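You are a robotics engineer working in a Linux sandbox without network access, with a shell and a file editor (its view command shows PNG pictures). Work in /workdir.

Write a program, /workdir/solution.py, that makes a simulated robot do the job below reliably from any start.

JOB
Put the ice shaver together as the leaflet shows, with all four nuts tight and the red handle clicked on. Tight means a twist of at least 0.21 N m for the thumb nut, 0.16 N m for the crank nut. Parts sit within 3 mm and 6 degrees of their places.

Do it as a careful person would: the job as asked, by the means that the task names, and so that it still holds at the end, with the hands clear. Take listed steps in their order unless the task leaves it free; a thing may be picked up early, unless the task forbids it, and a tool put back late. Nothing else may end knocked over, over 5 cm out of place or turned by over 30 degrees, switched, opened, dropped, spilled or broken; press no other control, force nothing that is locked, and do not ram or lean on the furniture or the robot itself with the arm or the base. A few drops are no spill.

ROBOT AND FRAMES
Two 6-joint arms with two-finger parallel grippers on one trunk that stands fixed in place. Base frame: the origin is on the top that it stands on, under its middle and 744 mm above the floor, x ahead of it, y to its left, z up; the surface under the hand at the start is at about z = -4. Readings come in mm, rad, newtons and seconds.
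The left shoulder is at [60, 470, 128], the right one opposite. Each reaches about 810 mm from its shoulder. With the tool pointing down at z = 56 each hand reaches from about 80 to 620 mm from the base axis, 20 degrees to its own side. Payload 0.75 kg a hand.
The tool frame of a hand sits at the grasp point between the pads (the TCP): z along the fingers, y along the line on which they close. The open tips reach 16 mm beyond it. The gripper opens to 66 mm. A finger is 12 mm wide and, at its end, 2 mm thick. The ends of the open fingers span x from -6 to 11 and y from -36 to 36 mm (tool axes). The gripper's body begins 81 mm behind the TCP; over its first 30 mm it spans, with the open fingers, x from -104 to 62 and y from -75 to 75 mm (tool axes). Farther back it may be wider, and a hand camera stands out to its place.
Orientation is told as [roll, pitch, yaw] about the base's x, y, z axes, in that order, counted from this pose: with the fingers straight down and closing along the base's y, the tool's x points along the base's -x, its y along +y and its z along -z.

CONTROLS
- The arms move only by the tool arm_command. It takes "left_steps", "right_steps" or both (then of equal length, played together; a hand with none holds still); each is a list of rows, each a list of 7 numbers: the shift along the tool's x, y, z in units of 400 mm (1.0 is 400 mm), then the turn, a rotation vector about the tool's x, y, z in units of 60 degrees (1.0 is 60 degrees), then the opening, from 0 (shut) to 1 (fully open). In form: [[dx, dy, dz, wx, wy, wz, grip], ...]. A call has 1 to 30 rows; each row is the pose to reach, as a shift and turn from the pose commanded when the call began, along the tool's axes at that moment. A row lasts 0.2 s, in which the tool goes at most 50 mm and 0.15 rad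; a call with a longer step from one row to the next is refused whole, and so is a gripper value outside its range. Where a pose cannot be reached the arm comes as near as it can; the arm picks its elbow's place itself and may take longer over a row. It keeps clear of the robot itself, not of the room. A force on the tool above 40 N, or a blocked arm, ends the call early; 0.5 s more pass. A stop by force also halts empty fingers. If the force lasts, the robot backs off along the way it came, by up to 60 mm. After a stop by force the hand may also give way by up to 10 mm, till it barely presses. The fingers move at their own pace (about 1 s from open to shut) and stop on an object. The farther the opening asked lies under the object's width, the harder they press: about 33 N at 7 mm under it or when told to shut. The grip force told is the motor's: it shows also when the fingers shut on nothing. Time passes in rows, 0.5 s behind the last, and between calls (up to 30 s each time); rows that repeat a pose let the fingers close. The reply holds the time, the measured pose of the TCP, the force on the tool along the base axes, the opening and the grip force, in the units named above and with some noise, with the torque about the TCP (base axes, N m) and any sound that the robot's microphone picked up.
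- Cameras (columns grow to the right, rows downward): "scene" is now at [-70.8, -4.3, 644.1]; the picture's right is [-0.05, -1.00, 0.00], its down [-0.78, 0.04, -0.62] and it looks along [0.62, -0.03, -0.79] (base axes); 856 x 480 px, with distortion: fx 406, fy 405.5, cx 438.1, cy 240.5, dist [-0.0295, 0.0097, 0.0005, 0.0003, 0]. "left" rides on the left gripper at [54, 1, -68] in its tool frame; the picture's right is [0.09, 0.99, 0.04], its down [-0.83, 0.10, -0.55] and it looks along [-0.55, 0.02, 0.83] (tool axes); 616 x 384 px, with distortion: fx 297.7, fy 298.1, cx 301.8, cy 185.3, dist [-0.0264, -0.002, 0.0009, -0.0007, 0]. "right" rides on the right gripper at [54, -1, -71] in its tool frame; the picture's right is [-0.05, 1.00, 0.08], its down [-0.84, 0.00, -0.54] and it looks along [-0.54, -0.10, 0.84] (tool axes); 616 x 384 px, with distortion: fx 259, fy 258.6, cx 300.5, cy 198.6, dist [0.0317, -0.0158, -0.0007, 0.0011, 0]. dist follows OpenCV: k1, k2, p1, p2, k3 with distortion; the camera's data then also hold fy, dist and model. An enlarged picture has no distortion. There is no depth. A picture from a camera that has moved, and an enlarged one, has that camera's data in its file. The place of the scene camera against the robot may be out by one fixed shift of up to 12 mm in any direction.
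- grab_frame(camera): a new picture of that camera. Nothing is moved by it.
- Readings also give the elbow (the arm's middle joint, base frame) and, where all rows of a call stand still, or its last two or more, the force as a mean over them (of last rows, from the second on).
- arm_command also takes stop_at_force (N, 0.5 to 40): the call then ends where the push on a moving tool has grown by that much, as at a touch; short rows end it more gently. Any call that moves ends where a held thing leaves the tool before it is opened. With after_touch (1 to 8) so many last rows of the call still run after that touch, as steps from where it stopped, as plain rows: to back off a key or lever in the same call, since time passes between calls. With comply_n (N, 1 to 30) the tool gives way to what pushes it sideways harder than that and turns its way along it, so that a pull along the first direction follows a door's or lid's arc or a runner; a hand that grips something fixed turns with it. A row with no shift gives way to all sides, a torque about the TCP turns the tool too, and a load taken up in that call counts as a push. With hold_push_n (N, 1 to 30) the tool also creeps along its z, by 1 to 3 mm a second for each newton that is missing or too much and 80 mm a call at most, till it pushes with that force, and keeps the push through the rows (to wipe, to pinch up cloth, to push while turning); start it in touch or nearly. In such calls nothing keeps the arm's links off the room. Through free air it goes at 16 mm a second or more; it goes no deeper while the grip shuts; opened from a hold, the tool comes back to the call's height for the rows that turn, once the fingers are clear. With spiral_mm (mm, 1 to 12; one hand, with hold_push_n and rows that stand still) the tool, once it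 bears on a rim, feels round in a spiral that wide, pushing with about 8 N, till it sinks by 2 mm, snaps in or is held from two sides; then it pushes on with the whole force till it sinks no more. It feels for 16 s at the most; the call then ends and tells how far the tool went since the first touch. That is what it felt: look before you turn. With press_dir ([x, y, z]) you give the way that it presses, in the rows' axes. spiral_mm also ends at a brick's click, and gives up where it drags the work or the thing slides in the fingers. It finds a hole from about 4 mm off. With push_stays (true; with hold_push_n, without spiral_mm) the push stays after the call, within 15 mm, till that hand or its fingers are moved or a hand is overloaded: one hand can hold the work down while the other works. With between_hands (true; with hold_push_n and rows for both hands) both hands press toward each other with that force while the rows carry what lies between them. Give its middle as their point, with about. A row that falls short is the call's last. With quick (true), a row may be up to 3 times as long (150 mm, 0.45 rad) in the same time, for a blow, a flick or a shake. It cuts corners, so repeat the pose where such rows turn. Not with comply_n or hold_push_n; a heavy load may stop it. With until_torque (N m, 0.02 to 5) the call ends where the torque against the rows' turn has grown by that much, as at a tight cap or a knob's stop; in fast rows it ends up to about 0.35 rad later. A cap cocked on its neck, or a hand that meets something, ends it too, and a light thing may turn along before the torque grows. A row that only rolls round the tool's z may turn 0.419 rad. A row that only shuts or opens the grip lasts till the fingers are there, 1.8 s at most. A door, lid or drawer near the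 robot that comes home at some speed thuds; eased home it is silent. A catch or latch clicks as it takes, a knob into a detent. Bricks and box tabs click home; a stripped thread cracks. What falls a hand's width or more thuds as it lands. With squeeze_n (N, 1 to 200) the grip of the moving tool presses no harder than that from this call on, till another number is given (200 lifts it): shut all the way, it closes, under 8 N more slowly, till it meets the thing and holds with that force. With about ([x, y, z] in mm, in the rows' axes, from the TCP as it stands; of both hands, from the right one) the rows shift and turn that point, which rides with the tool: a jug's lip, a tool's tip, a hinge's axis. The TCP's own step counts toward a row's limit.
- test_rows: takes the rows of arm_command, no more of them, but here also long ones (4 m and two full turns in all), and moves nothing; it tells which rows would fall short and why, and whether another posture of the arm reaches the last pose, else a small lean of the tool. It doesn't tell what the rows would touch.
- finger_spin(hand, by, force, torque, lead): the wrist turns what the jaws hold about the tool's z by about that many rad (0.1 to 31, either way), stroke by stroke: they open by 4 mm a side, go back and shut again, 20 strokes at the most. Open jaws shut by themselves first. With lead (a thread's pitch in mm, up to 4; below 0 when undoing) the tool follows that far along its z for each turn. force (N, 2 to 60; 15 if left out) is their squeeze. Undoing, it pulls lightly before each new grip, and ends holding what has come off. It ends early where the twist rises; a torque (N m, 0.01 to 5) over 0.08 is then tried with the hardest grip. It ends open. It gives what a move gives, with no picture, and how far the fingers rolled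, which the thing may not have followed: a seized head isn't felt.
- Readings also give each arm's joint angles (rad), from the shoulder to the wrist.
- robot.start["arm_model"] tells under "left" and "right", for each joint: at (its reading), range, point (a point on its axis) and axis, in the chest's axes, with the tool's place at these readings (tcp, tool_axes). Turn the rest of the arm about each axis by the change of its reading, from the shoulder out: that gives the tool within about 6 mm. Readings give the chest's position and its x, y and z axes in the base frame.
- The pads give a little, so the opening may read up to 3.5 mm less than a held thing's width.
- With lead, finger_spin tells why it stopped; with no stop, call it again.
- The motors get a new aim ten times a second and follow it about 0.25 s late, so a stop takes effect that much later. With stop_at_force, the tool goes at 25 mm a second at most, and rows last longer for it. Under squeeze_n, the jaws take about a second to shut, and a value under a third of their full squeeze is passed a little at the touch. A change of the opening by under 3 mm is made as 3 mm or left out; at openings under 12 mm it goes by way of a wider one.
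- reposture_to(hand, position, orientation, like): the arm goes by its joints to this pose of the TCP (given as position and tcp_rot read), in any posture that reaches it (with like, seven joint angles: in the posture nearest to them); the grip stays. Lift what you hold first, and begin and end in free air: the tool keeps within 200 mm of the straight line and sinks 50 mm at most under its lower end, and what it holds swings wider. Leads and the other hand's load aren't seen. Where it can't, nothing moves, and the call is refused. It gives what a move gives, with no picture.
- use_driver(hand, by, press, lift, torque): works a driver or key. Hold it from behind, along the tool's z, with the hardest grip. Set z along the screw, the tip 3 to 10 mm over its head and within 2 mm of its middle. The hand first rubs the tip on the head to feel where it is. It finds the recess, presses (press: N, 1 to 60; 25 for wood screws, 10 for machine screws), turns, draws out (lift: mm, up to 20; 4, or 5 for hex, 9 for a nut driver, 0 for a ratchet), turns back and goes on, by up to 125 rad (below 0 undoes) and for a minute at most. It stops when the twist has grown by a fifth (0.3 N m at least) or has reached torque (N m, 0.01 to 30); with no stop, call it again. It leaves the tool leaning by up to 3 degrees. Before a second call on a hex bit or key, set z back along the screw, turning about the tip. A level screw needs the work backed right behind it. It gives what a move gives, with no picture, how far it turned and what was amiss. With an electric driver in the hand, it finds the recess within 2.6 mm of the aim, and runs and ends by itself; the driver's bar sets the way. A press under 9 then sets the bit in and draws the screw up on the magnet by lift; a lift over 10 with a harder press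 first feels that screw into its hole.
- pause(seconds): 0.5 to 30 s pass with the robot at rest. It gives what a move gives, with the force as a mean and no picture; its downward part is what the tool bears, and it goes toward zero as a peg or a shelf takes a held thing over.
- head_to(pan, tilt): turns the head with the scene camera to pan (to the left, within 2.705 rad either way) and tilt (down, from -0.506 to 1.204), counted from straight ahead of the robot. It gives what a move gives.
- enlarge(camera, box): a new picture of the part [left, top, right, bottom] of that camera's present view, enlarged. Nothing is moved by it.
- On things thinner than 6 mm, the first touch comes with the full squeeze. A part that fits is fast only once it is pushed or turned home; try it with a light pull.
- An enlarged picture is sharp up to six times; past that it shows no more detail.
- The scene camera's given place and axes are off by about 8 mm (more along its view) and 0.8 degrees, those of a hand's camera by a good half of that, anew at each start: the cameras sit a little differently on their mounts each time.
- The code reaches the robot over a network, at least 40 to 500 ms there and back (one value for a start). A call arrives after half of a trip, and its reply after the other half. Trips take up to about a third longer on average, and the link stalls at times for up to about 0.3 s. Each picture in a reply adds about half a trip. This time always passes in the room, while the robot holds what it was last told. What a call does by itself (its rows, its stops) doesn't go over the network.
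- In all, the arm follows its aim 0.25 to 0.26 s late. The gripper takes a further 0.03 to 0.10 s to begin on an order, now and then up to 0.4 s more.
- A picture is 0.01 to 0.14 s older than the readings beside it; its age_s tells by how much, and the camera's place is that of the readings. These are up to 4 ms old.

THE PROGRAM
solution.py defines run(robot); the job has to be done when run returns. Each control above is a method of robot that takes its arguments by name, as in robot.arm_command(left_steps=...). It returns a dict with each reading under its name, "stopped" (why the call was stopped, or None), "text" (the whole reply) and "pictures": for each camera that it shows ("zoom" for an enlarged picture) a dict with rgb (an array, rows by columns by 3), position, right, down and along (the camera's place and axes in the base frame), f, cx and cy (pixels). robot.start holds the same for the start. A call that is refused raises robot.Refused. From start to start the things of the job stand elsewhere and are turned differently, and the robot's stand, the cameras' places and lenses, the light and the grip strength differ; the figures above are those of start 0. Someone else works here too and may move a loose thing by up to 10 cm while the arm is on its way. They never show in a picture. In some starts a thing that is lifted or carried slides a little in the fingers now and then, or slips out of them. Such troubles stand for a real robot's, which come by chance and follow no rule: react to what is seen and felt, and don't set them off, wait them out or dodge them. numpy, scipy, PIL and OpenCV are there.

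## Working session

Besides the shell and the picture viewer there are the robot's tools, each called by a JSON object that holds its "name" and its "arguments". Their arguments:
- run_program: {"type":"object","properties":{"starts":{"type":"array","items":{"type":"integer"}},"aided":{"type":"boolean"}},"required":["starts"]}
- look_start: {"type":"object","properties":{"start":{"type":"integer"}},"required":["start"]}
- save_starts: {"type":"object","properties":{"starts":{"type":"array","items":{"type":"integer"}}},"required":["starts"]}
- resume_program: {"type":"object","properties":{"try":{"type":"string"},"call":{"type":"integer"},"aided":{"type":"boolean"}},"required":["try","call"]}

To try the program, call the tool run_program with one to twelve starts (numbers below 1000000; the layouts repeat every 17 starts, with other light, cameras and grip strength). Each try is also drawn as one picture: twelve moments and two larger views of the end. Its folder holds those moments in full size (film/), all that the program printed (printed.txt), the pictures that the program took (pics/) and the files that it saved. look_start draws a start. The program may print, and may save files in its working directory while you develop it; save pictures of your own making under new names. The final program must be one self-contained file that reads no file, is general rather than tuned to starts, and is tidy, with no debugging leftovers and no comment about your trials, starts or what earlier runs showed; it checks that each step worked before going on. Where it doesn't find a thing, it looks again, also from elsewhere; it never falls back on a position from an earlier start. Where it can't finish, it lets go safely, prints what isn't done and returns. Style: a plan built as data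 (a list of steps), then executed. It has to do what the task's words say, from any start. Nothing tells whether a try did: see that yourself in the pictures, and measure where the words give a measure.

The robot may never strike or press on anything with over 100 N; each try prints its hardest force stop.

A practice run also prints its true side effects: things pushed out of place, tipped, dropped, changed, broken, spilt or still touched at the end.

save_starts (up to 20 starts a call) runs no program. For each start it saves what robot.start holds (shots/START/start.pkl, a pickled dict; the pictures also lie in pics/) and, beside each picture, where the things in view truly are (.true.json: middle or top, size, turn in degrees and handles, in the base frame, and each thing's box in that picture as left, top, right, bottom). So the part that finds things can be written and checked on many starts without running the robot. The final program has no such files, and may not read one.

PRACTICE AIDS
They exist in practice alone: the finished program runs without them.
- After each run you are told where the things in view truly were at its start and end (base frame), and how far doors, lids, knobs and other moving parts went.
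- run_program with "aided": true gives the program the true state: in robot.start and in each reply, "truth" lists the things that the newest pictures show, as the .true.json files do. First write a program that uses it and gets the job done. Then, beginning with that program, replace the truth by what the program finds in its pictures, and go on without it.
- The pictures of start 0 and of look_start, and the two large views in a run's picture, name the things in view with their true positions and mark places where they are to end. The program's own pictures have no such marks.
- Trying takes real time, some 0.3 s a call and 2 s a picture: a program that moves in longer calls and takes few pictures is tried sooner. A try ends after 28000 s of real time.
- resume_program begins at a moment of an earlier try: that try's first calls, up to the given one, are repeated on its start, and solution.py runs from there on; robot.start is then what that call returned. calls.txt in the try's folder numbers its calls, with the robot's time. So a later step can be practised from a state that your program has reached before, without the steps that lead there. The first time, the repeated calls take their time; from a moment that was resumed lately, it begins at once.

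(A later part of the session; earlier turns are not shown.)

```bash
cd /workdir; cat src/60_handling.py
```

```text
# ---------------------------------------------------------------- handling

Hold = namedtuple("Hold", "width tip offset tilt")
HOLDS = {
    "cup": Hold(1, 37, 29.4, 30),
    "leg": Hold(20, 60, 0, 20),
    "deck": Hold(4.3, 11, 31.85, 40),
    "thumb nut": Hold(28, 3.5, 0, 20),
    "disc": Hold(12, 5, 0, 20),
    "chamber": Hold(58, 46, 0, 30),
    "pusher": Hold(14, 68, 0, 20),
    "head": Hold(58, 9.5, 0, 30),
    "bush": Hold(30, 15, 0, 30),
    "crank": Hold(24, 6, 0, 30),
    "crank nut": Hold(28, 3.5, 0, 30),
    "handle": Hold(27, 24, 0, 30),
}

Grasp = namedtuple("Grasp", "hand tilt side pick_yaw put_yaw")


def tool_pose(tip, yaw, tilt):
    """The tool with its fingertips at tip, facing along yaw and pointing outward by tilt."""
    R = turn(UP * yaw) @ turn((0, -tilt, 0)) @ DOWN
    return pose(tip - R @ FINGERTIP, R)


def holding_pose(part, at, yaw, tilt, side):
    hold = HOLDS[part.kind]
    tip = np.array([3 * np.sin(tilt), side * hold.offset * part.size, hold.tip * part.size + 4 * np.sin(tilt)])
    return tool_pose(carry(upright(at, yaw), tip), yaw, tilt)


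def raised(T, height):
    return pose(UP * height) @ T


def opening_for(part, margin):
    return min(HOLDS[part.kind].width * part.size + 2 * margin, OPEN)


class Fitter:
    """Moves parts about the bench with both hands."""

    SEEN = 0.33

    def __init__(self, robot):
        self.robot = robot
        self.bench = Bench(robot)
        self.right, self.left = self.hands = [Hand(robot, side, self.bench.head) for side in ("right", "left")]
        self.post = Body(Shape().solid(45, -20, 40).solid(22, 0, 600), pose((-30, 0, 0)))
        self.watcher = None

    def other(self, hand):
        return self.left if hand is self.right else self.right

    def everything(self):
        return self.bench.parts + self.left.bodies + self.right.bodies

    def sights(self, views, bodies=None):
        bodies = self.bench.parts if bodies is None else bodies
        lenses = {hand.camera: hand.bodies[2:] for hand in self.hands}
        return [(view, bodies, [body for body in self.everything() if body not in lenses.get(view.camera, ())])
                for view in views]

    def seen(self, views, part):
        return max(likeness([view], part, hiders) for view, _, hiders in self.sights(views))

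    # room to move

    def clearance(self, hand, points, T, ignore=None):
        """How near points of the tool come to anything else when the tool is at T."""
        P = carry(T, points)
        least = 60.0
        for body in self.bench.parts + self.other(hand).bodies + [self.post]:
            if body is not ignore and body.parent is not hand:
                near = P[norm(P - body.middle) < body.shape.ball[1] * body.size + least]
                if len(near):
                    least = min(least, body.size * body.shape.distance(body.to_own(near)).min())
        return least

    def within_reach(self, hand, T):
        """The pose, drawn toward the shoulder as far as the arm needs to reach it."""
        inward = unit((hand.linkage.shoulder - T[:3, 3]) * (1, 1, 0))
        for back in range(0, 200, 5):
            nearer = pose(inward * back) @ T
            if hand.joints_for(nearer)[2] > 0.33:
                break
        return nearer

    def travel(self, hand, goal):
        """Takes the hand up, across and down to a pose, no higher than is needed to pass everything."""
        points = gripper_points(max(hand.width, hand.opening))
        if hand.held:
            points = np.vstack([points, carry(hand.held.T, hand.held.shape.points() * hand.held.size)])
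        routes = []
        for height in max(hand.p[2], goal[2, 3]) + np.arange(0, 260, 20):
            up, over = (self.within_reach(hand, raised(T, height - T[2, 3])) for T in (hand.T, goal))
            ends = hand.joints_for(up), hand.joints_for(over)
            across = hand.swing(*ends)
            poses = [hand.predict(q, hand.errors) for q in np.linspace(*ends, 2 * len(across))]
            room = min(self.clearance(hand, points, T) for T in poses)
            routes.append((room, up, across))
            if room > 18 or height > 340:
                break
        room, up, across = max(routes, key=lambda route: route[0])
        if room < 5:
            raise Trouble(f"the {hand.side} hand has no free way")
        if norm(up[:3, 3] - hand.p) > 3:
            hand.line_to(up, 25)
        hand.take_aim()
        hand.go(across)
        if norm(goal[:3, 3] - hand.p) > 6:
            hand.line_to(goal, 20)

    def park(self, hand):
        goal = pose(hand.linkage.shoulder + (180, 0, 130), DOWN)
        if self.watcher is hand:
            self.watcher = None
        if norm(goal[:3, 3] - hand.p) > 30:
            self.travel(hand, goal)

    def watch(self, hand):
        """Puts an idle hand where its camera sees the shaver from the side."""
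        if self.watcher is not hand:
            base = self.bench.base.p
            way = unit((base - hand.linkage.shoulder) * (1, 1, 0))
            self.travel(hand, tool_pose(base - 270 * way + UP * 185, np.arctan2(way[1], way[0]), 0.75))
            hand.grip(OPEN)
            self.localise(hand)
            self.watcher = hand

    # seeing

    def find_camera(self, hand):
        """Finds where the hand's camera truly sits, from how it sees the fingers."""
        sights = []
        for opening in (12, 38, OPEN):
            hand.grip(opening)
            sights.append((hand.view(), [Body(finger.shape, finger.T, parent=hand) for finger in hand.fingers], []))
        tries = []
        for move in likeliest(sights, hand.T, [span(9, 1.0), span(9, 1.0), span(9, 1.5), 0, 0, 0], 3):
            hand.camera.T = inverse(move @ hand.T) @ hand.T @ hand.mount
            traces = fit(sights, [Loose(hand.camera, [5] * 3 + [0.008] * 3, hand.mount)], (5, 3, 2, 1.5))
            tries.append((quality(traces), hand.camera.T))
        hand.camera.T = max(tries, key=lambda item: item[0])[1]
        note("camera", hand.side, [round(t[0], 2) for t in tries], step_between(hand.mount, hand.camera.T))

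    def localise(self, hand):
        """Finds the hand's true pose from the parts that its camera sees. Tells whether that worked."""
        sights = self.sights([hand.view()])
        belief, tries = hand.belief(), []
        doubt = 3.2 * np.sqrt(np.diag(np.linalg.inv(belief.weight))[3:].max()) + 0.025
        ranges = [0, 0, 0, span(doubt, 0.011), span(doubt, 0.011), span(doubt / 2, 0.03)]
        for move in likeliest(sights, hand.camera.world(), ranges, 3 if doubt > 0.07 else 1):
            hand.T = inverse(move) @ belief.mean
            traces = fit(sights, [belief], (7, 5, 3, 2, 1.2))
            tries.append((quality(traces), hand.T, belief.covariance))
        score, hand.T, belief.covariance = max(tries, key=lambda item: item[0])
        note("localise", hand.side, round(doubt, 3), round(score, 2), step_between(belief.mean, hand.T) * DEG)
        if score < 0.42:
            hand.T = belief.mean
            return False
        hand.learn(belief)
        return True

    def calibrate(self, hand):
        """Learns the arm's errors by looking at the parts from several poses."""
        shoulder = hand.linkage.shoulder
        near = np.mean([part.p for part in self.bench.parts if abs(part.p[1] - shoulder[1]) < 350], 0)
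        base, outward = self.bench.base.p, -np.sign(shoulder[1])
        looks = 0
        for target, back, height, yaw, tilt in ((near, 60, 200, 0.0, 0), (near, 30, 160, 1.1, 0), (near, 130, 160, 0.2, 0.2),
                                                (base, 170, 200, 0.9, 0.35), (base, 150, 170, 0.3, 0.1)):
            yaw *= outward
            goal = tool_pose(carry(upright(target, yaw), (-back, 0, height)), yaw, tilt)
            self.travel(hand, self.within_reach(hand, goal))
            looks += self.localise(hand)
        self.park(hand)
        if looks < 3:
            raise Trouble(f"the {hand.side} camera does not show the parts")

    def pictures(self, hand, focus):
        views = [hand.view(), self.bench.head.close(focus, (140, 80))]
        if self.watcher and norm((focus - self.bench.base.p)[:2]) < 110:
            views.append(self.watcher.view(focus - UP * 20, (140, 90)))
        return views

    def adjust(self, views, loose, windows=(5, 3, 2, 1.2)):
        """Fits the hands that took the views together with other loose frames."""
        hands = [hand for hand in self.hands if any(view.camera is hand.camera for view in views)]
        beliefs = [hand.belief() for hand in hands]
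        traces = fit(self.sights(views), beliefs + loose, windows)
        shown(views, traces, beliefs + loose)
        for hand, belief in zip(hands, beliefs):
            hand.learn(belief)

    def look_at(self, hand, part):
        """Measures a standing part against the hand that is about to take it."""
        views = self.pictures(hand, part.middle)
        self.adjust(views, [part.sliding(1.5, 0.6)])
        score = self.seen(views[:1], part)
        note("seen", part.kind, round(score, 2))
        if score < self.SEEN:
            raise Lost(f"the {part.kind} is not where it was")

    def look_in_hand(self, hand, search=False):
        """Measures how the held part lies in the fingers, and the shaver against it."""
        part = hand.held
        views = self.pictures(hand, part.p)
        pinch = Frame(pose(FINGERTIP), hand)
        part.attach(pinch)
        if search:
            rock = span(0.1, 0.025) if HOLDS[part.kind].offset else 0
            ranges = [span(3, 1.5), 0, np.arange(-1.5, 8, 1.5), rock, span(0.3, 0.025), 0]
            move, = likeliest(self.sights(views, [part]), pinch.world(), ranges)
            pinch.T = inverse(hand.T) @ move @ pinch.world()
            note("search", step_between(pose(FINGERTIP), pinch.T) * DEG)
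        spread = np.array([1.5, 0.7, 1.5, 0.03, 0.04, 0.03 if part.looks.period else 0.003]) * (1.0 if search else 0.4)
        self.adjust(views, [Loose(pinch, spread), self.bench.base.sliding(0.3)])
        part.attach(hand)
        score = self.seen(views, part)
        note("held", part.kind, round(score, 2))
        if score < self.SEEN:
            raise Lost(f"the {part.kind} is not in the hand")

    # choosing a grasp

    def stance(self, hand, part, T, rise, margin):
        """How awkward it is to come down by rise to the tool pose T; infinite where it cannot be done."""
        low, high = hand.joints_for(T), hand.joints_for(raised(T, rise))
        if not (hand.linkage.allows(low) and hand.linkage.allows(high)) or high[2] < 0.42 or abs(low[5]) > 2.7:
            return np.inf
        points = gripper_points(opening_for(part, margin))
        room = min(self.clearance(hand, points, raised(T, height), part) for height in (0, rise / 2, rise))
        if room < 1.5:
            return np.inf
        return 12 / room + 8 * max(0.8 - high[2], 0) + 0.3 * abs(low[5]) + abs(low[3])

    def choose(self, hand, part, goal, rise):
        """The least awkward grasp with which this hand can take a part and put it at goal, or None."""
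        hold, period = HOLDS[part.kind], np.radians(part.looks.period)
        yaws = np.radians(np.arange(-180, 180, 15))
        turned = yaw_of(part.world()) - yaw_of(goal) if period else 0.0
        options = []
        for tilt in np.radians(np.arange(0, hold.tilt + 1, 10)):
            for side in (1, -1) if hold.offset else (1,):
                put = np.array([self.stance(hand, part, holding_pose(part, goal[:3, 3], yaw, tilt, side), rise, 4)
                                for yaw in yaws])
                if np.isfinite(put).any():
                    pick = np.array([self.stance(hand, part, holding_pose(part, part.p, yaw + turned, tilt, side), 50, 6)
                                     for yaw in yaws])
                    cost = 0.7 * pick[:, None] + put + 3 * tilt
                    if period:
                        cost[np.abs(wrap(yaws[:, None] - yaws, period)) > 0.01] = np.inf
                    i, j = np.unravel_index(cost.argmin(), cost.shape)
                    options.append((cost[i, j], Grasp(hand, tilt, side, yaws[i] + turned, yaws[j])))
        cost, grasp = min(options, key=lambda option: option[0], default=(np.inf, None))
        note("choose", hand.side, part.kind, round(cost, 1), grasp and np.degrees([grasp.tilt, grasp.pick_yaw, grasp.put_yaw]))
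        return grasp if np.isfinite(cost) else None

    # taking and putting

    def pick(self, part, grasp):
        hand, hold = grasp.hand, HOLDS[part.kind]

        def goal(height):
            return raised(holding_pose(part, part.p, grasp.pick_yaw, grasp.tilt, grasp.side), height)

        hand.grip(opening_for(part, 6))
        self.travel(hand, goal(55))
        self.look_at(hand, part)
        hand.line_to(goal(21))
        self.look_at(hand, part)
        hand.trim(goal(0), FINGERTIP, 0.4)
        short = hand.sink(carry(hand.T, FINGERTIP)[2] - carry(goal(0), FINGERTIP)[2])
        note("at grasp", round(short, 1), step_between(goal(0), hand.T) * DEG)
        if short > 2.5:
            hand.rise(45)
            raise Trouble(f"the fingers met something beside the {part.kind}")
        hand.grip(0)
        note("gripped", hand.width, hold.width * part.size, hand.reply[hand.side + "_grip_force"])
        if not -4.5 < hand.width - hold.width * part.size < 2:
            hand.grip(opening_for(part, 6))
            hand.rise(45)
            raise Lost(f"the fingers missed the {part.kind}")
        part.attach(hand)
        part.T[1, 3] = -grasp.side * hold.offset * part.size
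        hand.held = part
        hand.rise(35)
        self.look_in_hand(hand, search=True)

    def carrying_pose(self, hand, goal, yaw):
        """The tool pose, facing about along yaw, at which the held part is upright at goal."""
        part = hand.held
        T = goal @ inverse(part.T)
        twist = wrap(yaw - np.arctan2(-T[0, 1], T[1, 1]))
        if part.looks.period:
            twist -= wrap(twist, np.radians(part.looks.period))
        return goal @ upright((0, 0, 0), twist) @ inverse(part.T)

    def release(self, hand, parent=None):
        part, hand.held = hand.held, None
        part.attach(parent)
        hand.ease()
        hand.grip(opening_for(part, 4))
        top = max(part.to_world(part.shape.corners)[:, 2])
        hand.line_to(self.within_reach(hand, raised(hand.T, top + 25 - carry(hand.T, FINGERTIP)[2])))

    def set_down(self, grasp, goal):
        """Stands the held part on the table."""
        hand = grasp.hand
        part = hand.held
        self.travel(hand, raised(self.carrying_pose(hand, goal, grasp.put_yaw), 42))
        self.look_in_hand(hand, search=True)
        hand.line_to(raised(self.carrying_pose(hand, goal, grasp.put_yaw), 8))
        short = hand.sink(part.p[2] - goal[2, 3] + 2.5, 4)
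        note("set down", round(short, 1), part.p - goal[:3, 3], lean_of(part.world()) * 57.3)
        self.release(hand)
        part.T = upright((*part.p[:2], goal[2, 3]), yaw_of(part.T))
        self.look_at(hand, part)

    def bring(self, grasp, seat, stops):
        """Brings the held part down over its seat, lining it up before each narrow place (mm over the seat)."""
        hand = grasp.hand
        part = hand.held

        def goal(height):
            return raised(self.carrying_pose(hand, seat.world(), grasp.put_yaw), height)

        first = stops[0] * part.size
        self.travel(hand, goal(first + 28))
        self.look_in_hand(hand, search=True)
        for stop in stops:
            hand.line_to(goal(stop * part.size + 3.5), 7)
            for _ in range(3):
                hand.trim(goal(0), part.T[:3, 3])
                self.look_in_hand(hand)
                miss = carry(inverse(seat.world()), part.p)
                note("over the seat", miss, lean_of(part.world()) * 57.3)
                if norm(miss[:2]) < 0.5:
                    break
            hand.trim(goal(0), part.T[:3, 3])
            short = hand.sink(part.p[2] - seat.p[2] - max(stop - 6, 0) * part.size, 2.5)
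            note("entered", round(short, 1), carry(inverse(seat.world()), part.p), hand.force)
```

```bash
cd /workdir; cat src/20_shapes.py src/25_parts.py; cat exp/harness.py exp/e1.py exp/r.py dev/build.sh
```

```text
# ---------------------------------------------------------------- shapes

class Shape:
    """The edges that a part shows and the solids with which it hides others (mm, at nominal size)."""

    def __init__(self, opaque=True):
        self.rings, self.walls, self.lines, self.domes = [], [], [], []
        self.tubes, self.blocks = [], []
        self.opaque = opaque
        self.corners, self.ball = np.zeros((0, 3)), (np.zeros(3), 0.0)

    def enclose(self, corners):
        self.corners = np.vstack([self.corners, corners])
        middle = (self.corners.min(0) + self.corners.max(0)) / 2
        self.ball = middle, norm(self.corners - middle).max()
        return self

    def ring(self, r, z, at=(0, 0)):
        self.rings.append((*at, r, z))
        return self

    def wall(self, r0, z0, r1, z1, at=(0, 0)):
        self.walls.append((*at, r0, z0, r1, z1))
        return self

    def solid(self, r, z0, z1, bore=0, at=(0, 0)):
        self.tubes.append((*at, bore, r, z0, z1))
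        return self.enclose(np.vstack([circle(12) * r + (*at, z) for z in (z0, z1)]))

    def drum(self, r, z0, z1, bore=0, at=(0, 0)):
        return self.ring(r, z0, at).ring(r, z1, at).wall(r, z0, r, z1, at).solid(r, z0, z1, bore, at)

    def pin(self, r, z0, z1, at=(0, 0)):
        """A drum with a chamfered top."""
        return self.ring(r, z0, at).ring(r - 0.7, z1, at).wall(r, z0, r, z1 - 1, at).solid(r, z0, z1 - 0.7, 0, at)

    def dome(self, r, z, bend, low, high):
        """A rounded shoulder: an arc of radius bend about (r, z), between two slopes, turned about the axis."""
        self.domes.append((r, z, bend, low, high))
        return self

    def line(self, a, b):
        self.lines.append((np.array(a, float), np.array(b, float)))
        return self

    def block(self, corners):
        self.blocks.append(np.unique(ConvexHull(corners).equations.round(6), axis=0))
        return self.enclose(corners)

    def outline(self, eye, gap):
        """Points and tangents of all edges and silhouettes, as seen from eye, about gap apart."""
        pieces = []

        def straight(a, b):
            n = max(int(norm(b - a) / gap), 1)
            pieces.append((a + np.outer((np.arange(n) + 0.5) / n, b - a), np.tile(unit(b - a), (n, 1))))

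        def round_about(r):
            return circle(max(int(2 * np.pi * r / gap), 10))

        for x, y, r, z in self.rings:
            out = round_about(r)
            pieces.append((out * r + (x, y, z), np.c_[-out[:, 1], out[:, 0], out[:, 2]]))
        for x, y, r0, z0, r1, z1 in self.walls:
            d = eye - (x, y, z0)
            reach = (r0 + (r1 - r0) / (z1 - z0) * d[2]) / max(norm(d[:2]), 1e-6)
            for side in (-1, 1):
                if abs(reach) < 0.95:
                    a = np.arctan2(d[1], d[0]) + side * np.arccos(reach)
                    out = np.array([np.cos(a), np.sin(a), 0])
                    straight(out * r0 + (x, y, z0), out * r1 + (x, y, z1))
                else:
                    pieces.append((np.zeros((0, 3)), np.zeros((0, 3))))
        for a, b in self.lines:
            straight(a, b)
        for r, z, bend, low, high in self.domes:
            out = round_about(8 * (r + bend))
            d = eye - (out * r + UP * z)
            across, height = (d * out).sum(1), d[:, 2]
            spread = np.arccos(np.minimum(bend / np.hypot(across, height), 1))
            slope = np.concatenate([wrap(np.arctan2(height, across) + s * spread) for s in (-1, 1)])
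            out = np.vstack([out, out])
            normal = out * np.cos(slope)[:, None] + np.outer(np.sin(slope), UP)
            P = out * r + UP * z + bend * normal
            way = np.cumsum(np.minimum(norm(P - np.roll(P, 1, 0)), gap)) // gap
            keep = (slope > low) & (slope < high) & (way != np.roll(way, 1))
            pieces.append((P[keep], unit(np.cross(normal, eye - P))[keep]))
        edge = np.concatenate([np.full(len(P), i) for i, (P, _) in enumerate(pieces)])
        return np.vstack([P for P, _ in pieces]), np.vstack([t for _, t in pieces]), edge

    def hides(self, P, eye, shrink=0.25):
        """Which of the points lie behind or inside this shape."""
        d = eye - P
        hidden = np.zeros(len(P), bool)
        rise = np.where(np.abs(d[:, 2]) < 1e-6, 1e-6, d[:, 2])
        flat = d[:, 0] ** 2 + d[:, 1] ** 2 + 1e-9
        for x, y, bore, r, z0, z1 in self.tubes:
            ta, tb = (z0 + shrink - P[:, 2]) / rise, (z1 - shrink - P[:, 2]) / rise
            t0, t1 = np.maximum(np.minimum(ta, tb), 0), np.minimum(np.maximum(ta, tb), 1)
            px, py = P[:, 0] - x, P[:, 1] - y
            b, c = px * d[:, 0] + py * d[:, 1], px * px + py * py
            near, first, last = ((flat * t + 2 * b) * t + c for t in (np.clip(-b / flat, t0, t1), t0, t1))
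            inner = (bore + shrink) ** 2 if bore else -1
            hidden |= (t0 < t1) & (near < (r - shrink) ** 2) & (np.maximum(first, last) > inner)
        for planes in self.blocks:
            outside, rate = P @ planes[:, :3].T + planes[:, 3] + shrink, d @ planes[:, :3].T + 1e-12
            t = -outside / rate
            hidden |= np.where(rate < 0, t, 0).max(1).clip(0) < np.where(rate > 0, t, 1).min(1).clip(None, 1)
        return hidden

    def distance(self, P):
        """How far each point lies outside the shape."""
        least = np.full(len(P), np.inf)
        for x, y, bore, r, z0, z1 in self.tubes:
            radius = np.hypot(P[:, 0] - x, P[:, 1] - y)
            across = np.maximum(radius - r, bore - radius) if bore else radius - r
            height = np.maximum(P[:, 2] - z1, z0 - P[:, 2])
            least = np.minimum(least, np.hypot(across.clip(0), height.clip(0)) + np.maximum(across, height).clip(None, 0))
        for planes in self.blocks:
            least = np.minimum(least, (P @ planes[:, :3].T + planes[:, 3]).max(1))
        return least

    def points(self):
        return np.vstack([self.outline(np.array(eye), 6.0)[0] for eye in ((500.0, 0, 20), (0, 500.0, 20))])


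def circle(count):
    a = np.linspace(0, 2 * np.pi, count, endpoint=False)
    return np.c_[np.cos(a), np.sin(a), 0 * a]


def box(xs, ys, zs):
    return np.array([(x, y, z) for x in xs for y in ys for z in zs], float)


# ---------------------------------------------------------------- the parts (mm, at nominal size)

ROD_CIRCLE = 74.0
ROD_ANGLES = np.radians([90, 210, 330])
RODS = [(ROD_CIRCLE * np.cos(a), ROD_CIRCLE * np.sin(a)) for a in ROD_ANGLES]
PIN = (75.0, 0.0)
TRAY = 8.0


def base_shape():
    shape = Shape().solid(94, 0, 12).solid(91, 0, 15).dome(91.1, 11, 4, -0.1, 1.5)
    shape.drum(34, 15, 20, 30.5).ring(29.5, 18).ring(29.5, 15).solid(31, 14, 18, 29.5)
    for at in RODS:
        shape.wall(3.9, 15, 3.9, 115, at).solid(3.9, 12, 116, 0, at)
        shape.ring(3.9, 15, at).ring(3.9, 104.3, at).ring(2.95, 116.8, at)
    return shape


def deck_shape():
    shape = Shape().drum(46, 0, 8, 23).ring(23, 8).ring(23, 0).drum(34, 8, 26, 29.7).ring(31.5, 26).ring(29.7, 8)
    for a, at in zip(ROD_ANGLES, RODS):
        T = upright((0, 0, 0), a)
        shape.drum(14, 0, 8, 4.7, at).ring(4.7, 8, at).block(carry(T, box((40, 66), (-11, 11), (0, 8.6))))
        for y in (-11, 11):
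            for z in (0, 8):
                shape.line(*carry(T, [(45, y, z), (65, y, z)]))
    return shape


def crank_shape():
    shape = Shape().drum(12, 0, 20, 4.5).ring(4.4, 20).pin(3.3, 10, 28, PIN).block(box((10, 83), (-7, 7), (2, 10)))
    for y, z in ((6.8, 2.3), (6.8, 9.8)):
        shape.line((11, -y, z), (82, -y, z)).line((11, y, z), (82, y, z)).line((76 + y, -6, z), (76 + y, 6, z))
    return shape


def cup_shape():
    shape = Shape().ring(30.2, 52).ring(29.4, 52).wall(28.2, 2, 30.2, 52).dome(26.2, 2, 2, -1.5, 0)
    return shape.solid(27, 0, 1.5).solid(28.2, 1, 20, 27.5).solid(28.9, 19, 37, 28.2).solid(29.6, 36, 52, 28.95)


def chamber_shape():
    return Shape(opaque=False).ring(28.7, 2).ring(29, 61.6).ring(25.2, 61.5).wall(29, 2, 29, 62).solid(29, 0, 62, 25.3)


def handle_shape():
    shape = Shape().ring(8.8, 0).wall(8.8, 0, 8.8, 22).solid(8.8, 0, 40).solid(12, 26, 38)
    return shape.dome(3, 32.9, 10.5, 0, 1.3).dome(7.4, 26.5, 6, -1.1, 0)


def nut_shape(bore):
    return Shape().drum(13.8, 0, 15, bore).ring(bore, 15)


SHAPES = {
    "base": base_shape(),
    "cup": cup_shape(),
    "leg": Shape().drum(10, 0, 80, 4.5).ring(4.5, 78.5),
    "deck": deck_shape(),
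    "thumb nut": nut_shape(4.25),
    "disc": Shape().drum(29, 0, 3).drum(5.95, 3, 15.1),
    "chamber": chamber_shape(),
    "pusher": Shape().drum(24.25, 7.9, 13.4).pin(7, 13.4, 84).pin(4.35, 84, 101.7).pin(2.8, 101.7, 112.8),
    "head": Shape().drum(29, 6.7, 22, 10).drum(24.8, 1.8, 6.7, 10).ring(11.5, 22).ring(10.3, 20.5),
    "bush": Shape().drum(15, 13, 23, 7.3).drum(9.9, 1, 13, 7.3).ring(7.3, 23),
    "crank": crank_shape(),
    "crank nut": nut_shape(3.25),
    "handle": handle_shape(),
}

Looks = namedtuple("Looks", "count colour patch level period")
LOOKS = {
    "base": Looks(1, "teal", (55, 15), 0, 120),
    "cup": Looks(1, None, (0, 0), TRAY, 0),
    "leg": Looks(3, "pale", (8, 80), TRAY, 0),
    "deck": Looks(1, "teal", (40, 8), TRAY, 120),
    "thumb nut": Looks(3, "yellow", (10, 15), TRAY, 0),
    "disc": Looks(1, "pale", (25, 3), TRAY, 0),
    "chamber": Looks(1, None, (0, 0), TRAY, 0),
    "pusher": Looks(1, "pale", (18, 13), TRAY + 3, 0),
    "head": Looks(1, "teal", (20, 22), TRAY, 0),
    "bush": Looks(1, "yellow", (11, 23), TRAY, 0),
    "crank": Looks(1, "pale", (8, 20), TRAY + 7, 360),
    "crank nut": Looks(1, "black", (10, 15), TRAY, 0),
    "handle": Looks(1, "red", (8, 32), TRAY, 0),
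}


import pickle, time, os, traceback
np.set_printoptions(precision=2, suppress=True, linewidth=220)
DEG = np.array([1, 1, 1, 57.3, 57.3, 57.3])
CALLS = [0]
def note(*a): print(f'[{CALLS[0]}]', *[round(float(x), 2) if isinstance(x, float) else x for x in a], file=open('notes.txt', 'a'))
def shown(views, traces, loose):
    ims = []
    for v in views:
        im = v.rgb.clip(0, 255).astype(np.uint8); k = 600 / im.shape[0]; im = cv2.resize(im, None, fx=k, fy=k)
        for (w, b), t in traces.items():
            if w is v:
                for u, m in zip(t.u, t.match):
                    cv2.circle(im, tuple(np.rint(((u + .5) * k - .5) * 8).astype(int).tolist()), 7, (0, 255, 0) if m > .3 else (255, 0, 255), -1, cv2.LINE_AA, 3)
        ims.append(im)
    cv2.imwrite(f'o{CALLS[0]:04d}.jpg', np.hstack(ims)[..., ::-1])
    note('  fit', ' '.join(f"{getattr(l.frame, 'side', getattr(l.frame, 'kind', 'pinch'))}{(step_between(l.mean, l.frame.T) * DEG).round(1)}".replace('  ', ' ') for l in loose))
class Proxy:
    def __init__(s, robot): s.robot = robot; s.start = robot.start; s.Refused = robot.Refused; s.truth = None
    def __getattr__(s, name):
        def call(**k):
            CALLS[0] += 1
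            r = getattr(s.robot, name)(**k)
            if r.get('truth'): s.truth = r['truth']
            text = r.get('text', '')
            if name not in ('grab_frame', 'enlarge'):
                lines = [l for l in text.split('\n') if l and not l.startswith(('left_', 'right_', 'chest', 'head', 't:')) and 'joints allow' not in l]
                if r.get('stopped') or lines: note('!!', name, r.get('stopped'), lines)
            return r
        return call
def keep(job, name):
    class P(pickle.Pickler):
        def persistent_id(s, o):
            if isinstance(o, Proxy): return ('robot', '')
            if isinstance(o, type) and globals().get(o.__name__) is o: return ('class', o.__name__)
            if isinstance(o, Shape):
                for k, v in SHAPES.items():
                    if v is o: return ('shape', k)
            if isinstance(o, Looks): return ('looks', [k for k, v in LOOKS.items() if v is o][0])
    P(open(f'state{CALLS[0]}.pkl', 'wb')).dump(job); note('=== STATE', name, 't', job.right.reply['t'], 'cpu', round(time.process_time()))
def restore(robot, path):
    class U(pickle.Unpickler):
        def persistent_load(s, p): return {'robot': lambda: robot, 'class': lambda: globals()[p[1]], 'shape': lambda: SHAPES[p[1]], 'looks': lambda: LOOKS[p[1]]}[p[0]]()
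    CALLS[0] = int(path.split('state')[-1][:-4])
    return U(open(path, 'rb')).load()
def truth(robot, *names):
    note('truth', [(t['name'], t['centre'], t['yaw'], t['tilt'], t['foot_top_z']) for t in robot.truth or [] if any(n in t['name'] for n in names)])

_send = Hand.send
def send(s, aims, **o):
    q0, a0 = s.q, s.aim; r = _send(s, aims, **o)
    print(CALLS[0], s.side, len(aims), 'daim', ((aims[-1] - a0) * 1000).round(1), 'dq', ((s.q - q0) * 1000).round(1), 'lag', ((s.aim - s.q) * 1000).round(1), 'F', s.force, s.torque, s.width, 't', s.reply['t'], file=open('moves.txt', 'a'))
    return r
Hand.send = send
def begin(robot):
    F = Fitter(robot); B = F.bench
    for h in F.hands:
        F.park(h); F.find_camera(h)
    B.survey(); note('size', B.size, len(B.parts))
    for h in F.hands: F.calibrate(h)
    w = np.array([1 / h.covariance[-1, -1] for h in F.hands]); e = np.array([h.errors[-1] for h in F.hands]); note('scale', e * 100, 100 * w ** -.5)
    k = 1 / (1 + w @ e / w.sum()); B.rescale(k)
    for h in F.hands:
        h.errors[-1] = (1 + h.errors[-1]) * k - 1; h.T = h.predict(h.q, h.errors)
    note('size', B.size * 100, B.table)
    return F
def put(F, kind, at, stops, index=0):
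    B = F.bench; part = sorted([p for p in B.parts if p.kind == kind and not p.fitted], key=lambda p: p.p[0])[0]
    seat = Frame(pose(np.array(at) * B.size), B.base); rise = stops[0] * B.size + 30
    g = F.choose(F.right, part, seat.world(), rise) or F.choose(F.left, part, seat.world(), rise)
    if not g:
        spot = upright((125, 0, B.table), yaw_of(part.T)); F.park(F.right); F.watcher = None
        g = F.choose(F.left, part, spot, 50); F.pick(part, g); F.set_down(g, spot); F.park(F.left)
        g = F.choose(F.right, part, seat.world(), rise)
    if F.watcher is g.hand: F.watcher = None
    if abs(part.p[1]) < 180 or not F.watcher: F.park(F.other(g.hand))
    F.pick(part, g); h = g.hand
    if abs(part.p[1]) < 180: F.travel(h, raised(F.carrying_pose(h, seat.world(), g.put_yaw), rise - 2))
    F.watch(F.other(h))
    F.bring(g, seat, stops)
    return h, part, seat
def finish(F, h, part, seat, push=4):
    short = h.sink(part.p[2] - seat.p[2] + push, 5); note('seated', short, carry(inverse(seat.world()), part.p), h.force)
    F.release(h, F.bench.base); part.fitted = True
    part.T = pose(seat.T[:3, 3], turn(UP * yaw_of(part.T)))
    views = F.pictures(h, part.middle); F.adjust(views, [Loose(part, [1, 1, 2, .02, .02, .02]), F.bench.base.sliding(.5)])
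    note('RESULT', part.kind, F.seen(views, part), carry(inverse(seat.world()), part.p), lean_of(part.T) * 57.3); truth(F.robot, part.kind, 'base')
    keep(F, part.kind)
def run(robot):
    robot = Proxy(robot); F = restore(robot,'/workdir/runs/009_start16/state55.pkl'); h=F.right; L=h.linkage; h.wrist_lag=np.zeros(6)
    rng=np.random.default_rng(0)
    for p,yaw,tilt in (((160,-100,60),.9,0),((200,40,130),1.3,.2),((380,-330,170),0,0),((330,-80,240),.7,.4)):
        F.travel(h,tool_pose(np.array(p)+UP*40,yaw,tilt))
        for k in range(5):
            G=tool_pose(np.array(p)+rng.uniform(-3,3,3),yaw,tilt); e=lambda: (carry(h.T,FINGERTIP)-carry(G,FINGERTIP))@turn(UP*h.q[0]); E=[]
            h.line_to(raised(G,32),20); h.line_to(raised(G,4),8); E.append(e())
            h.trim(G,FINGERTIP); E.append(e())
            if k<4: h.dip(G,FINGERTIP,E[-1][2]+5); E.append(e())
            h.line_to(raised(G,-18),6); E.append(e())
            note(*[x.round(1) for x in E],(h.wrist_lag[3:]*1000).round())
#!/bin/bash
# build.sh [extra files]: solution.py from src plus development additions
cd /workdir; cat src/*.py "$@" > solution.py; python3 -c "compile(open('/workdir/solution.py').read(),'s','exec')"
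```

```bash
cd /workdir; cat src/30_vision.py src/50_bench.py
```

```text
# ---------------------------------------------------------------- pictures

class Body(Frame):
    """A shape at a pose; size is its scale against the nominal one."""

    def __init__(self, shape, T, size=1.0, parent=None):
        super().__init__(T, parent)
        self.shape, self.size = shape, size

    @property
    def middle(self):
        return self.to_world(self.shape.ball[0])

    def may_hide(self, other, eye):
        a, b = self.middle - eye, other.middle - eye
        reach = sum(np.arcsin(min(body.shape.ball[1] * body.size / norm(d), 1)) for body, d in ((self, a), (other, b)))
        return a @ b > np.cos(reach) * norm(a) * norm(b)

    def to_world(self, points):
        return carry(self.world(), np.asarray(points, float) * self.size)

    def to_own(self, points):
        return carry(inverse(self.world()), points) / self.size


def camera_pose(picture):
    axes = np.array([picture["right"], picture["down"], picture["along"]], float).T
    return pose(picture["position"], Rotation.from_matrix(axes).as_matrix())


class View:
    """A picture with its lens, taken from a camera frame."""

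    def __init__(self, picture, camera):
        self.camera = camera
        self.rgb = np.asarray(picture["rgb"], np.float32)
        self.smooth = cv2.GaussianBlur(self.rgb, (0, 0), 0.8)
        self.f = np.array([picture["f"], picture.get("fy", picture["f"])], float)
        self.centre = np.array([picture["cx"], picture["cy"]], float)
        self.dist = np.array(picture.get("dist", np.zeros(5)), float)
        self.limits = np.array(self.rgb.shape[1::-1])
        self.fields = {}

    def project(self, points):
        c = carry(inverse(self.camera.world()), points)
        depth = np.maximum(c[..., 2], 1.0)
        x, y = np.clip(c[..., 0] / depth, -1.7, 1.7), np.clip(c[..., 1] / depth, -1.2, 1.2)
        if self.dist.any():
            k1, k2, p1, p2, k3 = self.dist
            r2 = np.minimum(x * x + y * y, 2.8)
            gain = 1 + r2 * (k1 + r2 * (k2 + r2 * k3))
            x, y = (x * gain + 2 * p1 * x * y + p2 * (r2 + 2 * x * x),
                    y * gain + p1 * (r2 + 2 * y * y) + 2 * p2 * x * y)
        return np.stack([x, y], -1) * self.f + self.centre

    def inside(self, pixels, margin=3):
        return ((pixels > margin) & (pixels < self.limits - 1 - margin)).all(-1)

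    def pixel_size(self, point):
        return max(carry(inverse(self.camera.world()), point)[2], 60.0) / self.f[0]

    def edges(self, body, hiders, gap=4.0):
        """The body's visible edge points, their pixels and their normals in the picture."""
        eye = self.camera.p
        P, tangent, edge = body.shape.outline(body.to_own(eye), gap * self.pixel_size(body.to_world(UP * 20)))
        P, tangent = body.to_world(P), tangent @ body.world()[:3, :3].T
        u = self.project(P)
        seen = np.flatnonzero(self.inside(u))
        for other in hiders:
            if len(seen) and other.shape.opaque and other.may_hide(body, eye):
                seen = seen[~other.shape.hides(other.to_own(P[seen]), other.to_own(eye))]
        P, u = P[seen], u[seen]
        along = unit(self.project(P + 0.05 * tangent[seen]) - u)
        return P, u, np.c_[-along[:, 1], along[:, 0]], edge[seen]

    def direction_field(self, blur):
        """Edge direction at each pixel as a doubled-angle vector, of length near 1 on a clear edge."""
        blur = round(blur, 1)
        if blur not in self.fields:
            image = cv2.GaussianBlur(self.rgb, (0, 0), 1.0)
            gx, gy = (cv2.Sobel(image, cv2.CV_32F, i, 1 - i, scale=0.125) for i in (1, 0))
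            xx, xy, yy = (gx * gx).sum(2), (gx * gy).sum(2), (gy * gy).sum(2)
            power = xx + yy
            floor = 3 * np.median(power) + 2 + 0.5 * cv2.GaussianBlur(power, (0, 0), 2.5)
            field = np.dstack([xx - yy, 2 * xy]) / (power + floor)[..., None]
            self.fields[blur] = cv2.GaussianBlur(field, (0, 0), blur) * np.hypot(1, blur / 1.6)
        return self.fields[blur]

    def agreement(self, pixels, normals, blur):
        """How well the picture's edges run as told at these pixels, from -1 to 1."""
        index = np.rint(pixels).astype(int)
        field = self.direction_field(blur)[index[..., 1].clip(0, self.limits[1] - 1),
                                           index[..., 0].clip(0, self.limits[0] - 1)]
        nx, ny = normals[..., 0], normals[..., 1]
        return (field[..., 0] * (nx * nx - ny * ny) + field[..., 1] * 2 * nx * ny) * self.inside(pixels, 0)

    def crossings(self, pixels, normals, reach):
        """Offsets along each normal at which the picture has an edge, and how clear each one is."""
        offsets = np.arange(-reach - 2, reach + 2.1, 1.0)
        line = pixels[:, None] + offsets[:, None] * normals[:, None]
        side = np.c_[-normals[:, 1], normals[:, 0]][:, None]
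        left, mid, right = (cv2.remap(self.smooth, (line + k * side).astype(np.float32), None, cv2.INTER_LINEAR,
                                      borderMode=cv2.BORDER_REPLICATE) for k in (-1.5, 0, 1.5))
        profile = (left + mid + right) / 3
        slope = norm(profile[:, 2:] - profile[:, :-2]) / 2
        before, here, after = slope[:, :-2], slope[:, 1:-1], slope[:, 2:]
        askew = norm(right - left)[:, 2:-2] / 3
        peak = (here > before) & (here >= after)
        shift = np.where(peak, 0.5 * (after - before) / np.maximum(2 * here - before - after, 1e-6), 0)
        return offsets[2:-2] + shift, peak * here ** 2 / (here ** 2 + 4 * askew ** 2 + 3.0 ** 2) * (here > 1.2)

    def colour(self, points):
        u = np.rint(self.project(points)).astype(int).clip(0, self.limits - 1)
        return np.median(self.smooth[u[:, 1], u[:, 0]], 0)


class Loose:
    """A frame that a fit may move, with what is believed of it beforehand."""

    def __init__(self, frame, spread, mean=None):
        self.frame = frame
        self.mean = frame.T.copy() if mean is None else mean
        spread = np.asarray(spread, float)
        self.weight = np.diag(spread ** -2.0) if spread.ndim == 1 else np.linalg.inv(spread)
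        self.covariance = None


class Trace:
    """The edges of one body in one view, with the picture's edges near them."""

    def __init__(self, view, body, hiders, loose, reach):
        self.view, self.body = view, body
        self.P, self.u, self.n, self.edge = view.edges(body, hiders)
        self.count = len(self.P)
        self.match = np.zeros(self.count)
        if not self.count:
            return
        self.offset, self.clear = view.crossings(self.u, self.n, reach)
        pull = np.stack([((view.project(self.P + 0.05 * e) - self.u) * self.n).sum(1) for e in np.eye(3)], 1) / 0.05
        self.J = np.zeros((self.count, 6 * len(loose)))
        for i, item in enumerate(loose):
            sign = (item.frame in body.chain()) - (item.frame in view.camera.chain())
            if sign:
                T = item.frame.world()
                own = pull @ T[:3, :3]
                self.J[:, 6 * i:6 * i + 6] = sign * np.c_[own, np.cross(carry(inverse(T), self.P), own)]
        self.noise = np.hypot(0.5, 0.15 / view.pixel_size(self.P.mean(0))) * np.sqrt(1 + self.count / 40)

    def targets(self, step, window):
        """Where each point's edge is taken to be, and how much that counts."""
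        weight = self.clear * np.exp(-0.5 * ((self.offset - (self.J @ step)[:, None]) / window) ** 2)
        self.match = weight.max(1)
        weight = weight ** 2
        total = weight.sum(1) + 1e-9
        self.found = (weight * self.offset).sum(1) / total
        return self.found, self.match / self.noise ** 2


def fit(sights, loose, windows=(4, 2, 1.2)):
    """Moves the loose frames until the bodies' edges lie on the pictures' edges.

    sights holds (view, bodies, hiders). Returns the last traces by (view, body).
    """
    size = 6 * len(loose)
    for window in windows:
        traces = [Trace(view, body, hiders, loose, int(2.5 * window) + 2)
                  for view, bodies, hiders in sights for body in bodies]
        prior, pull = np.zeros((size, size)), np.zeros(size)
        for i, item in enumerate(loose):
            own = slice(6 * i, 6 * i + 6)
            prior[own, own] = item.weight
            pull[own] = item.weight @ step_between(item.frame.T, item.mean)
        step = np.zeros(size)
        for _ in range(5):
            H, g = prior.copy(), pull.copy()
            for trace in traces:
                if trace.count:
                    found, weight = trace.targets(step, window)
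                    H += trace.J.T @ (trace.J * weight[:, None])
                    g += trace.J.T @ (weight * found)
            step = np.linalg.solve(H, g)
        covariance = np.linalg.inv(H)
        for i, item in enumerate(loose):
            own = slice(6 * i, 6 * i + 6)
            item.frame.T = item.frame.T @ step_pose(step[own])
            item.covariance = covariance[own, own]
    return {(trace.view, trace.body): trace for trace in traces}


def scan(view, body, hiders, reach, grid, yaws=(0.0,), keep=3):
    """The likeliest places of a body, slid level by up to reach and turned by the yaws: (score, pose), best first."""
    start = body.T.copy()
    xs, ys = (np.arange(-r, r + grid / 2, grid) for r in np.broadcast_to(reach, 2))
    shifts = np.stack(np.meshgrid(xs, ys, [0.0], indexing="ij"), -1).astype(np.float32)
    blur = max(0.5 * grid / view.pixel_size(body.p), 0.7)
    scores = np.zeros((len(yaws), len(xs), len(ys)))
    for i, yaw in enumerate(yaws):
        body.T = pose(start[:3, 3], turn(UP * yaw) @ start[:3, :3])
        P, _, normals, _ = view.edges(body, hiders, 3.0)
        some = slice(None, None, len(P) // 110 + 1)
        if len(P) > 8:
            scores[i] = view.agreement(view.project(P[some] + shifts), normals[some], blur).mean(-1)
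    body.T = start
    best = scores.max(0)
    peaks = np.argwhere(best == maximum_filter(best, int(8 / grid) | 1))
    peaks = sorted(peaks, key=lambda k: -best[tuple(k)])[:keep]
    return [(best[i, j], pose(start[:3, 3] + (xs[i], ys[j], 0), turn(UP * yaws[scores[:, i, j].argmax()]) @ start[:3, :3]))
            for i, j in peaks]


def likeliest(sights, T, ranges, keep=1):
    """Tries every shift and turn in the six ranges, about the pose T and along its axes, on the bodies in sight.

    Returns the best of them as transforms of the room.
    """
    steps = np.stack(np.meshgrid(*ranges, indexing="ij"), -1)
    flat = steps.reshape(-1, 6)
    turns = Rotation.from_rotvec(flat[:, 3:] @ T[:3, :3].T).as_matrix()
    shifts = T[:3, 3] - turns @ T[:3, 3] + flat[:, :3] @ T[:3, :3].T
    scores = -0.03 * norm(flat / (np.abs(flat).max(0) + 1e-9))
    for view, bodies, hiders in sights:
        found = [view.edges(body, hiders, 5.0) for body in bodies]
        P, normals = (np.vstack([item[k] for item in found]) for k in (0, 2))
        some = slice(None, None, len(P) * len(flat) // 3000000 + 1)
        moved = P[some] @ turns.transpose(0, 2, 1) + shifts[:, None]
        scores += view.agreement(view.project(moved), normals[some], 2.0).sum(1) / (len(P[some]) + 20)
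    scores = scores.reshape(steps.shape[:-1])
    peaks = sorted(np.flatnonzero(scores == maximum_filter(scores, 3)), key=lambda k: -scores.flat[k])
    return [pose(shifts[k], turns[k]) for k in peaks[:keep]]


def span(reach, step):
    return np.arange(-(reach // step), reach // step + 1) * step


def likeness(views, body, hiders):
    """How well the pictures bear a body out: near 0 where nothing is, about 0.6 where it is."""
    total, count = 0.0, 10
    for view in views:
        _, pixels, normals, _ = view.edges(body, [body, *hiders], 3.0)
        total, count = total + view.agreement(pixels, normals, 0.7).sum(), count + len(pixels)
    return total / count


def quality(traces, body=None):
    """The share of edge points, of one body or of all, that the pictures bear out."""
    match = [trace.match for (_, other), trace in traces.items() if body in (None, other)]
    match = np.concatenate(match + [np.zeros(3)])
    return match.mean()


# ---------------------------------------------------------------- the bench

def is_coloured(rgb, name):
    hue, saturation, value = cv2.cvtColor(np.float32([[rgb]]) / 255, cv2.COLOR_RGB2HSV)[0, 0]
    return {
        None: True,
        "teal": 125 < hue < 215 and saturation > 0.25,
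        "yellow": 22 < hue < 85 and saturation > 0.3,
        "red": abs(wrap(hue, 360)) < 25 and saturation > 0.45,
        "pale": saturation < 0.38 and value > 0.3,
        "black": saturation < 0.45 and value < 0.42,
    }[name]


class Part(Body):
    def __init__(self, kind, T, size):
        super().__init__(SHAPES[kind], T, size)
        self.kind, self.looks = kind, LOOKS[kind]
        self.fitted = False

    def looks_right(self, view):
        radius, height = self.looks.patch
        return is_coloured(view.colour(self.to_world(circle(12) * radius + UP * height)), self.looks.colour)

    def gap(self, points):
        return self.size * self.shape.distance(self.to_own(points)).min()

    def overlaps(self, other):
        return (norm(self.p - other.p) < 15 or self.gap(other.to_world(other.shape.corners)) < -1.5
                or other.gap(self.to_world(self.shape.corners)) < -1.5)

    def sliding(self, spread, lift=0.05):
        """This part as a loose frame that stays on its face."""
        return Loose(self, [spread, spread, lift, 1e-4, 1e-4, spread / 50 if self.looks.period else 1e-4])


class Bench:
    """What is known of the table and of the parts on it, in the frame of the levelled scene camera."""

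    GAZE = {"pan": -0.17, "tilt": 0.94}
    AREA = np.array([(170, -540), (530, 400)])

    def __init__(self, robot):
        self.robot = robot
        self.head = Camera(robot, "scene", camera_pose(robot.start["pictures"]["scene"]))
        self.size, self.table = 1.0, -4.0
        self.base, self.parts = None, []

    def search(self, kind, views, area, size, level, hiders=()):
        """Places in an area at which the views show a part of this kind: (score, part), best first."""
        probe = Part(kind, np.eye(4), size)
        grid = 4.0 if probe.looks.period else 2.5
        yaws = np.radians(np.arange(0, probe.looks.period or 1, 6.0))
        counts = np.ceil((area[1] - area[0]) / 80)
        cell = (area[1] - area[0]) / counts
        peaks = []
        for index in np.ndindex(*counts.astype(int)):
            probe.T = upright((*(area[0] + cell * np.add(index, 0.5)), self.table + level * size))
            peaks += scan(best_view(views, probe.middle), probe, [probe], cell / 2, grid, yaws, 2)
        found = []
        for _, T in sorted(peaks, key=lambda peak: -peak[0])[:8 + 4 * probe.looks.count]:
            part = Part(kind, T, size)
            view = best_view(views, part.middle)
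            fit([(view, [part], [part, *hiders])], [part.sliding(4, 4)], (5, 3, 2))
            found.append((likeness([view], part, hiders) * (1.0 if part.looks_right(view) else 0.4), part))
        return sorted(found, key=lambda item: -item[0])

    def rescale(self, factor):
        """Grows the whole scene about the camera, which leaves its pictures as they are."""
        eye = self.head.p
        self.size *= factor
        self.table = eye[2] + factor * (self.table - eye[2])
        for part in self.parts:
            part.T[:3, 3] = eye + factor * (part.p - eye)
            part.size = self.size

    def level(self, views, told):
        """Fits the camera's lean and the parts' size, given that the parts stand on a level table."""
        for part in self.parts:
            ray = part.p - self.head.p
            part.T[:3, 3] += ray * (self.table + part.looks.level * self.size - part.p[2]) / ray[2]
        loose = [Loose(self.head, [25] * 3 + [0.015] * 3, told)] + [part.sliding(20, 0.3) for part in self.parts]
        fit([(view, self.parts, self.parts) for view in views], loose, (5, 3, 2, 1.5))
        shift = told[:3, 3] - self.head.p
        for frame in [self.head] + self.parts:
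            frame.T[:3, 3] += shift
        table, self.table = self.table, self.table + shift[2]
        self.rescale((table - told[2, 3]) / (self.table - told[2, 3]))

    def gather(self, kinds, views):
        """Adds the missing parts of these kinds, the plainest first."""
        found = []
        for kind in kinds:
            if self.missing(kind):
                found += self.search(kind, views, self.AREA, self.size, LOOKS[kind].level, self.parts)
        for score, part in sorted(found, key=lambda item: -item[0]):
            taken = score > 0.2 and self.missing(part.kind) and not any(part.overlaps(other) for other in self.parts)
            DEBUG.append((score, part, taken))
            if taken:
                self.parts.append(part)

    def missing(self, kind):
        return LOOKS[kind].count - sum(part.kind == kind for part in self.parts)

    def survey(self):
        self.robot.head_to(**self.GAZE)
        self.head.wide()
        told = camera_pose(self.head.picture)
        self.head.T, self.parts = told.copy(), []
        views = [self.head.close(np.array([x, y, 0.0]), (230, 130)) for x in (300, 480) for y in (250, -70, -390)]
        middle = np.array([(230, -220), (460, 80)])
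        _, base = max((self.search("base", views, middle, size, 0)[0] for size in (0.95, 1.0, 1.06)), key=lambda item: item[0])
        DEBUG.append((_, base, True))
        self.base, self.parts, self.size = base, [base], base.size
        self.level(views, told)
        for kinds in (["deck", "head", "disc", "chamber"], list(LOOKS)):
            self.gather(kinds, views)
            self.level(views, told)
DEBUG=[]


def best_view(views, point):
    return min(views, key=lambda view: (np.abs(view.project(point) - view.limits / 2) - view.limits / 2).max())
```

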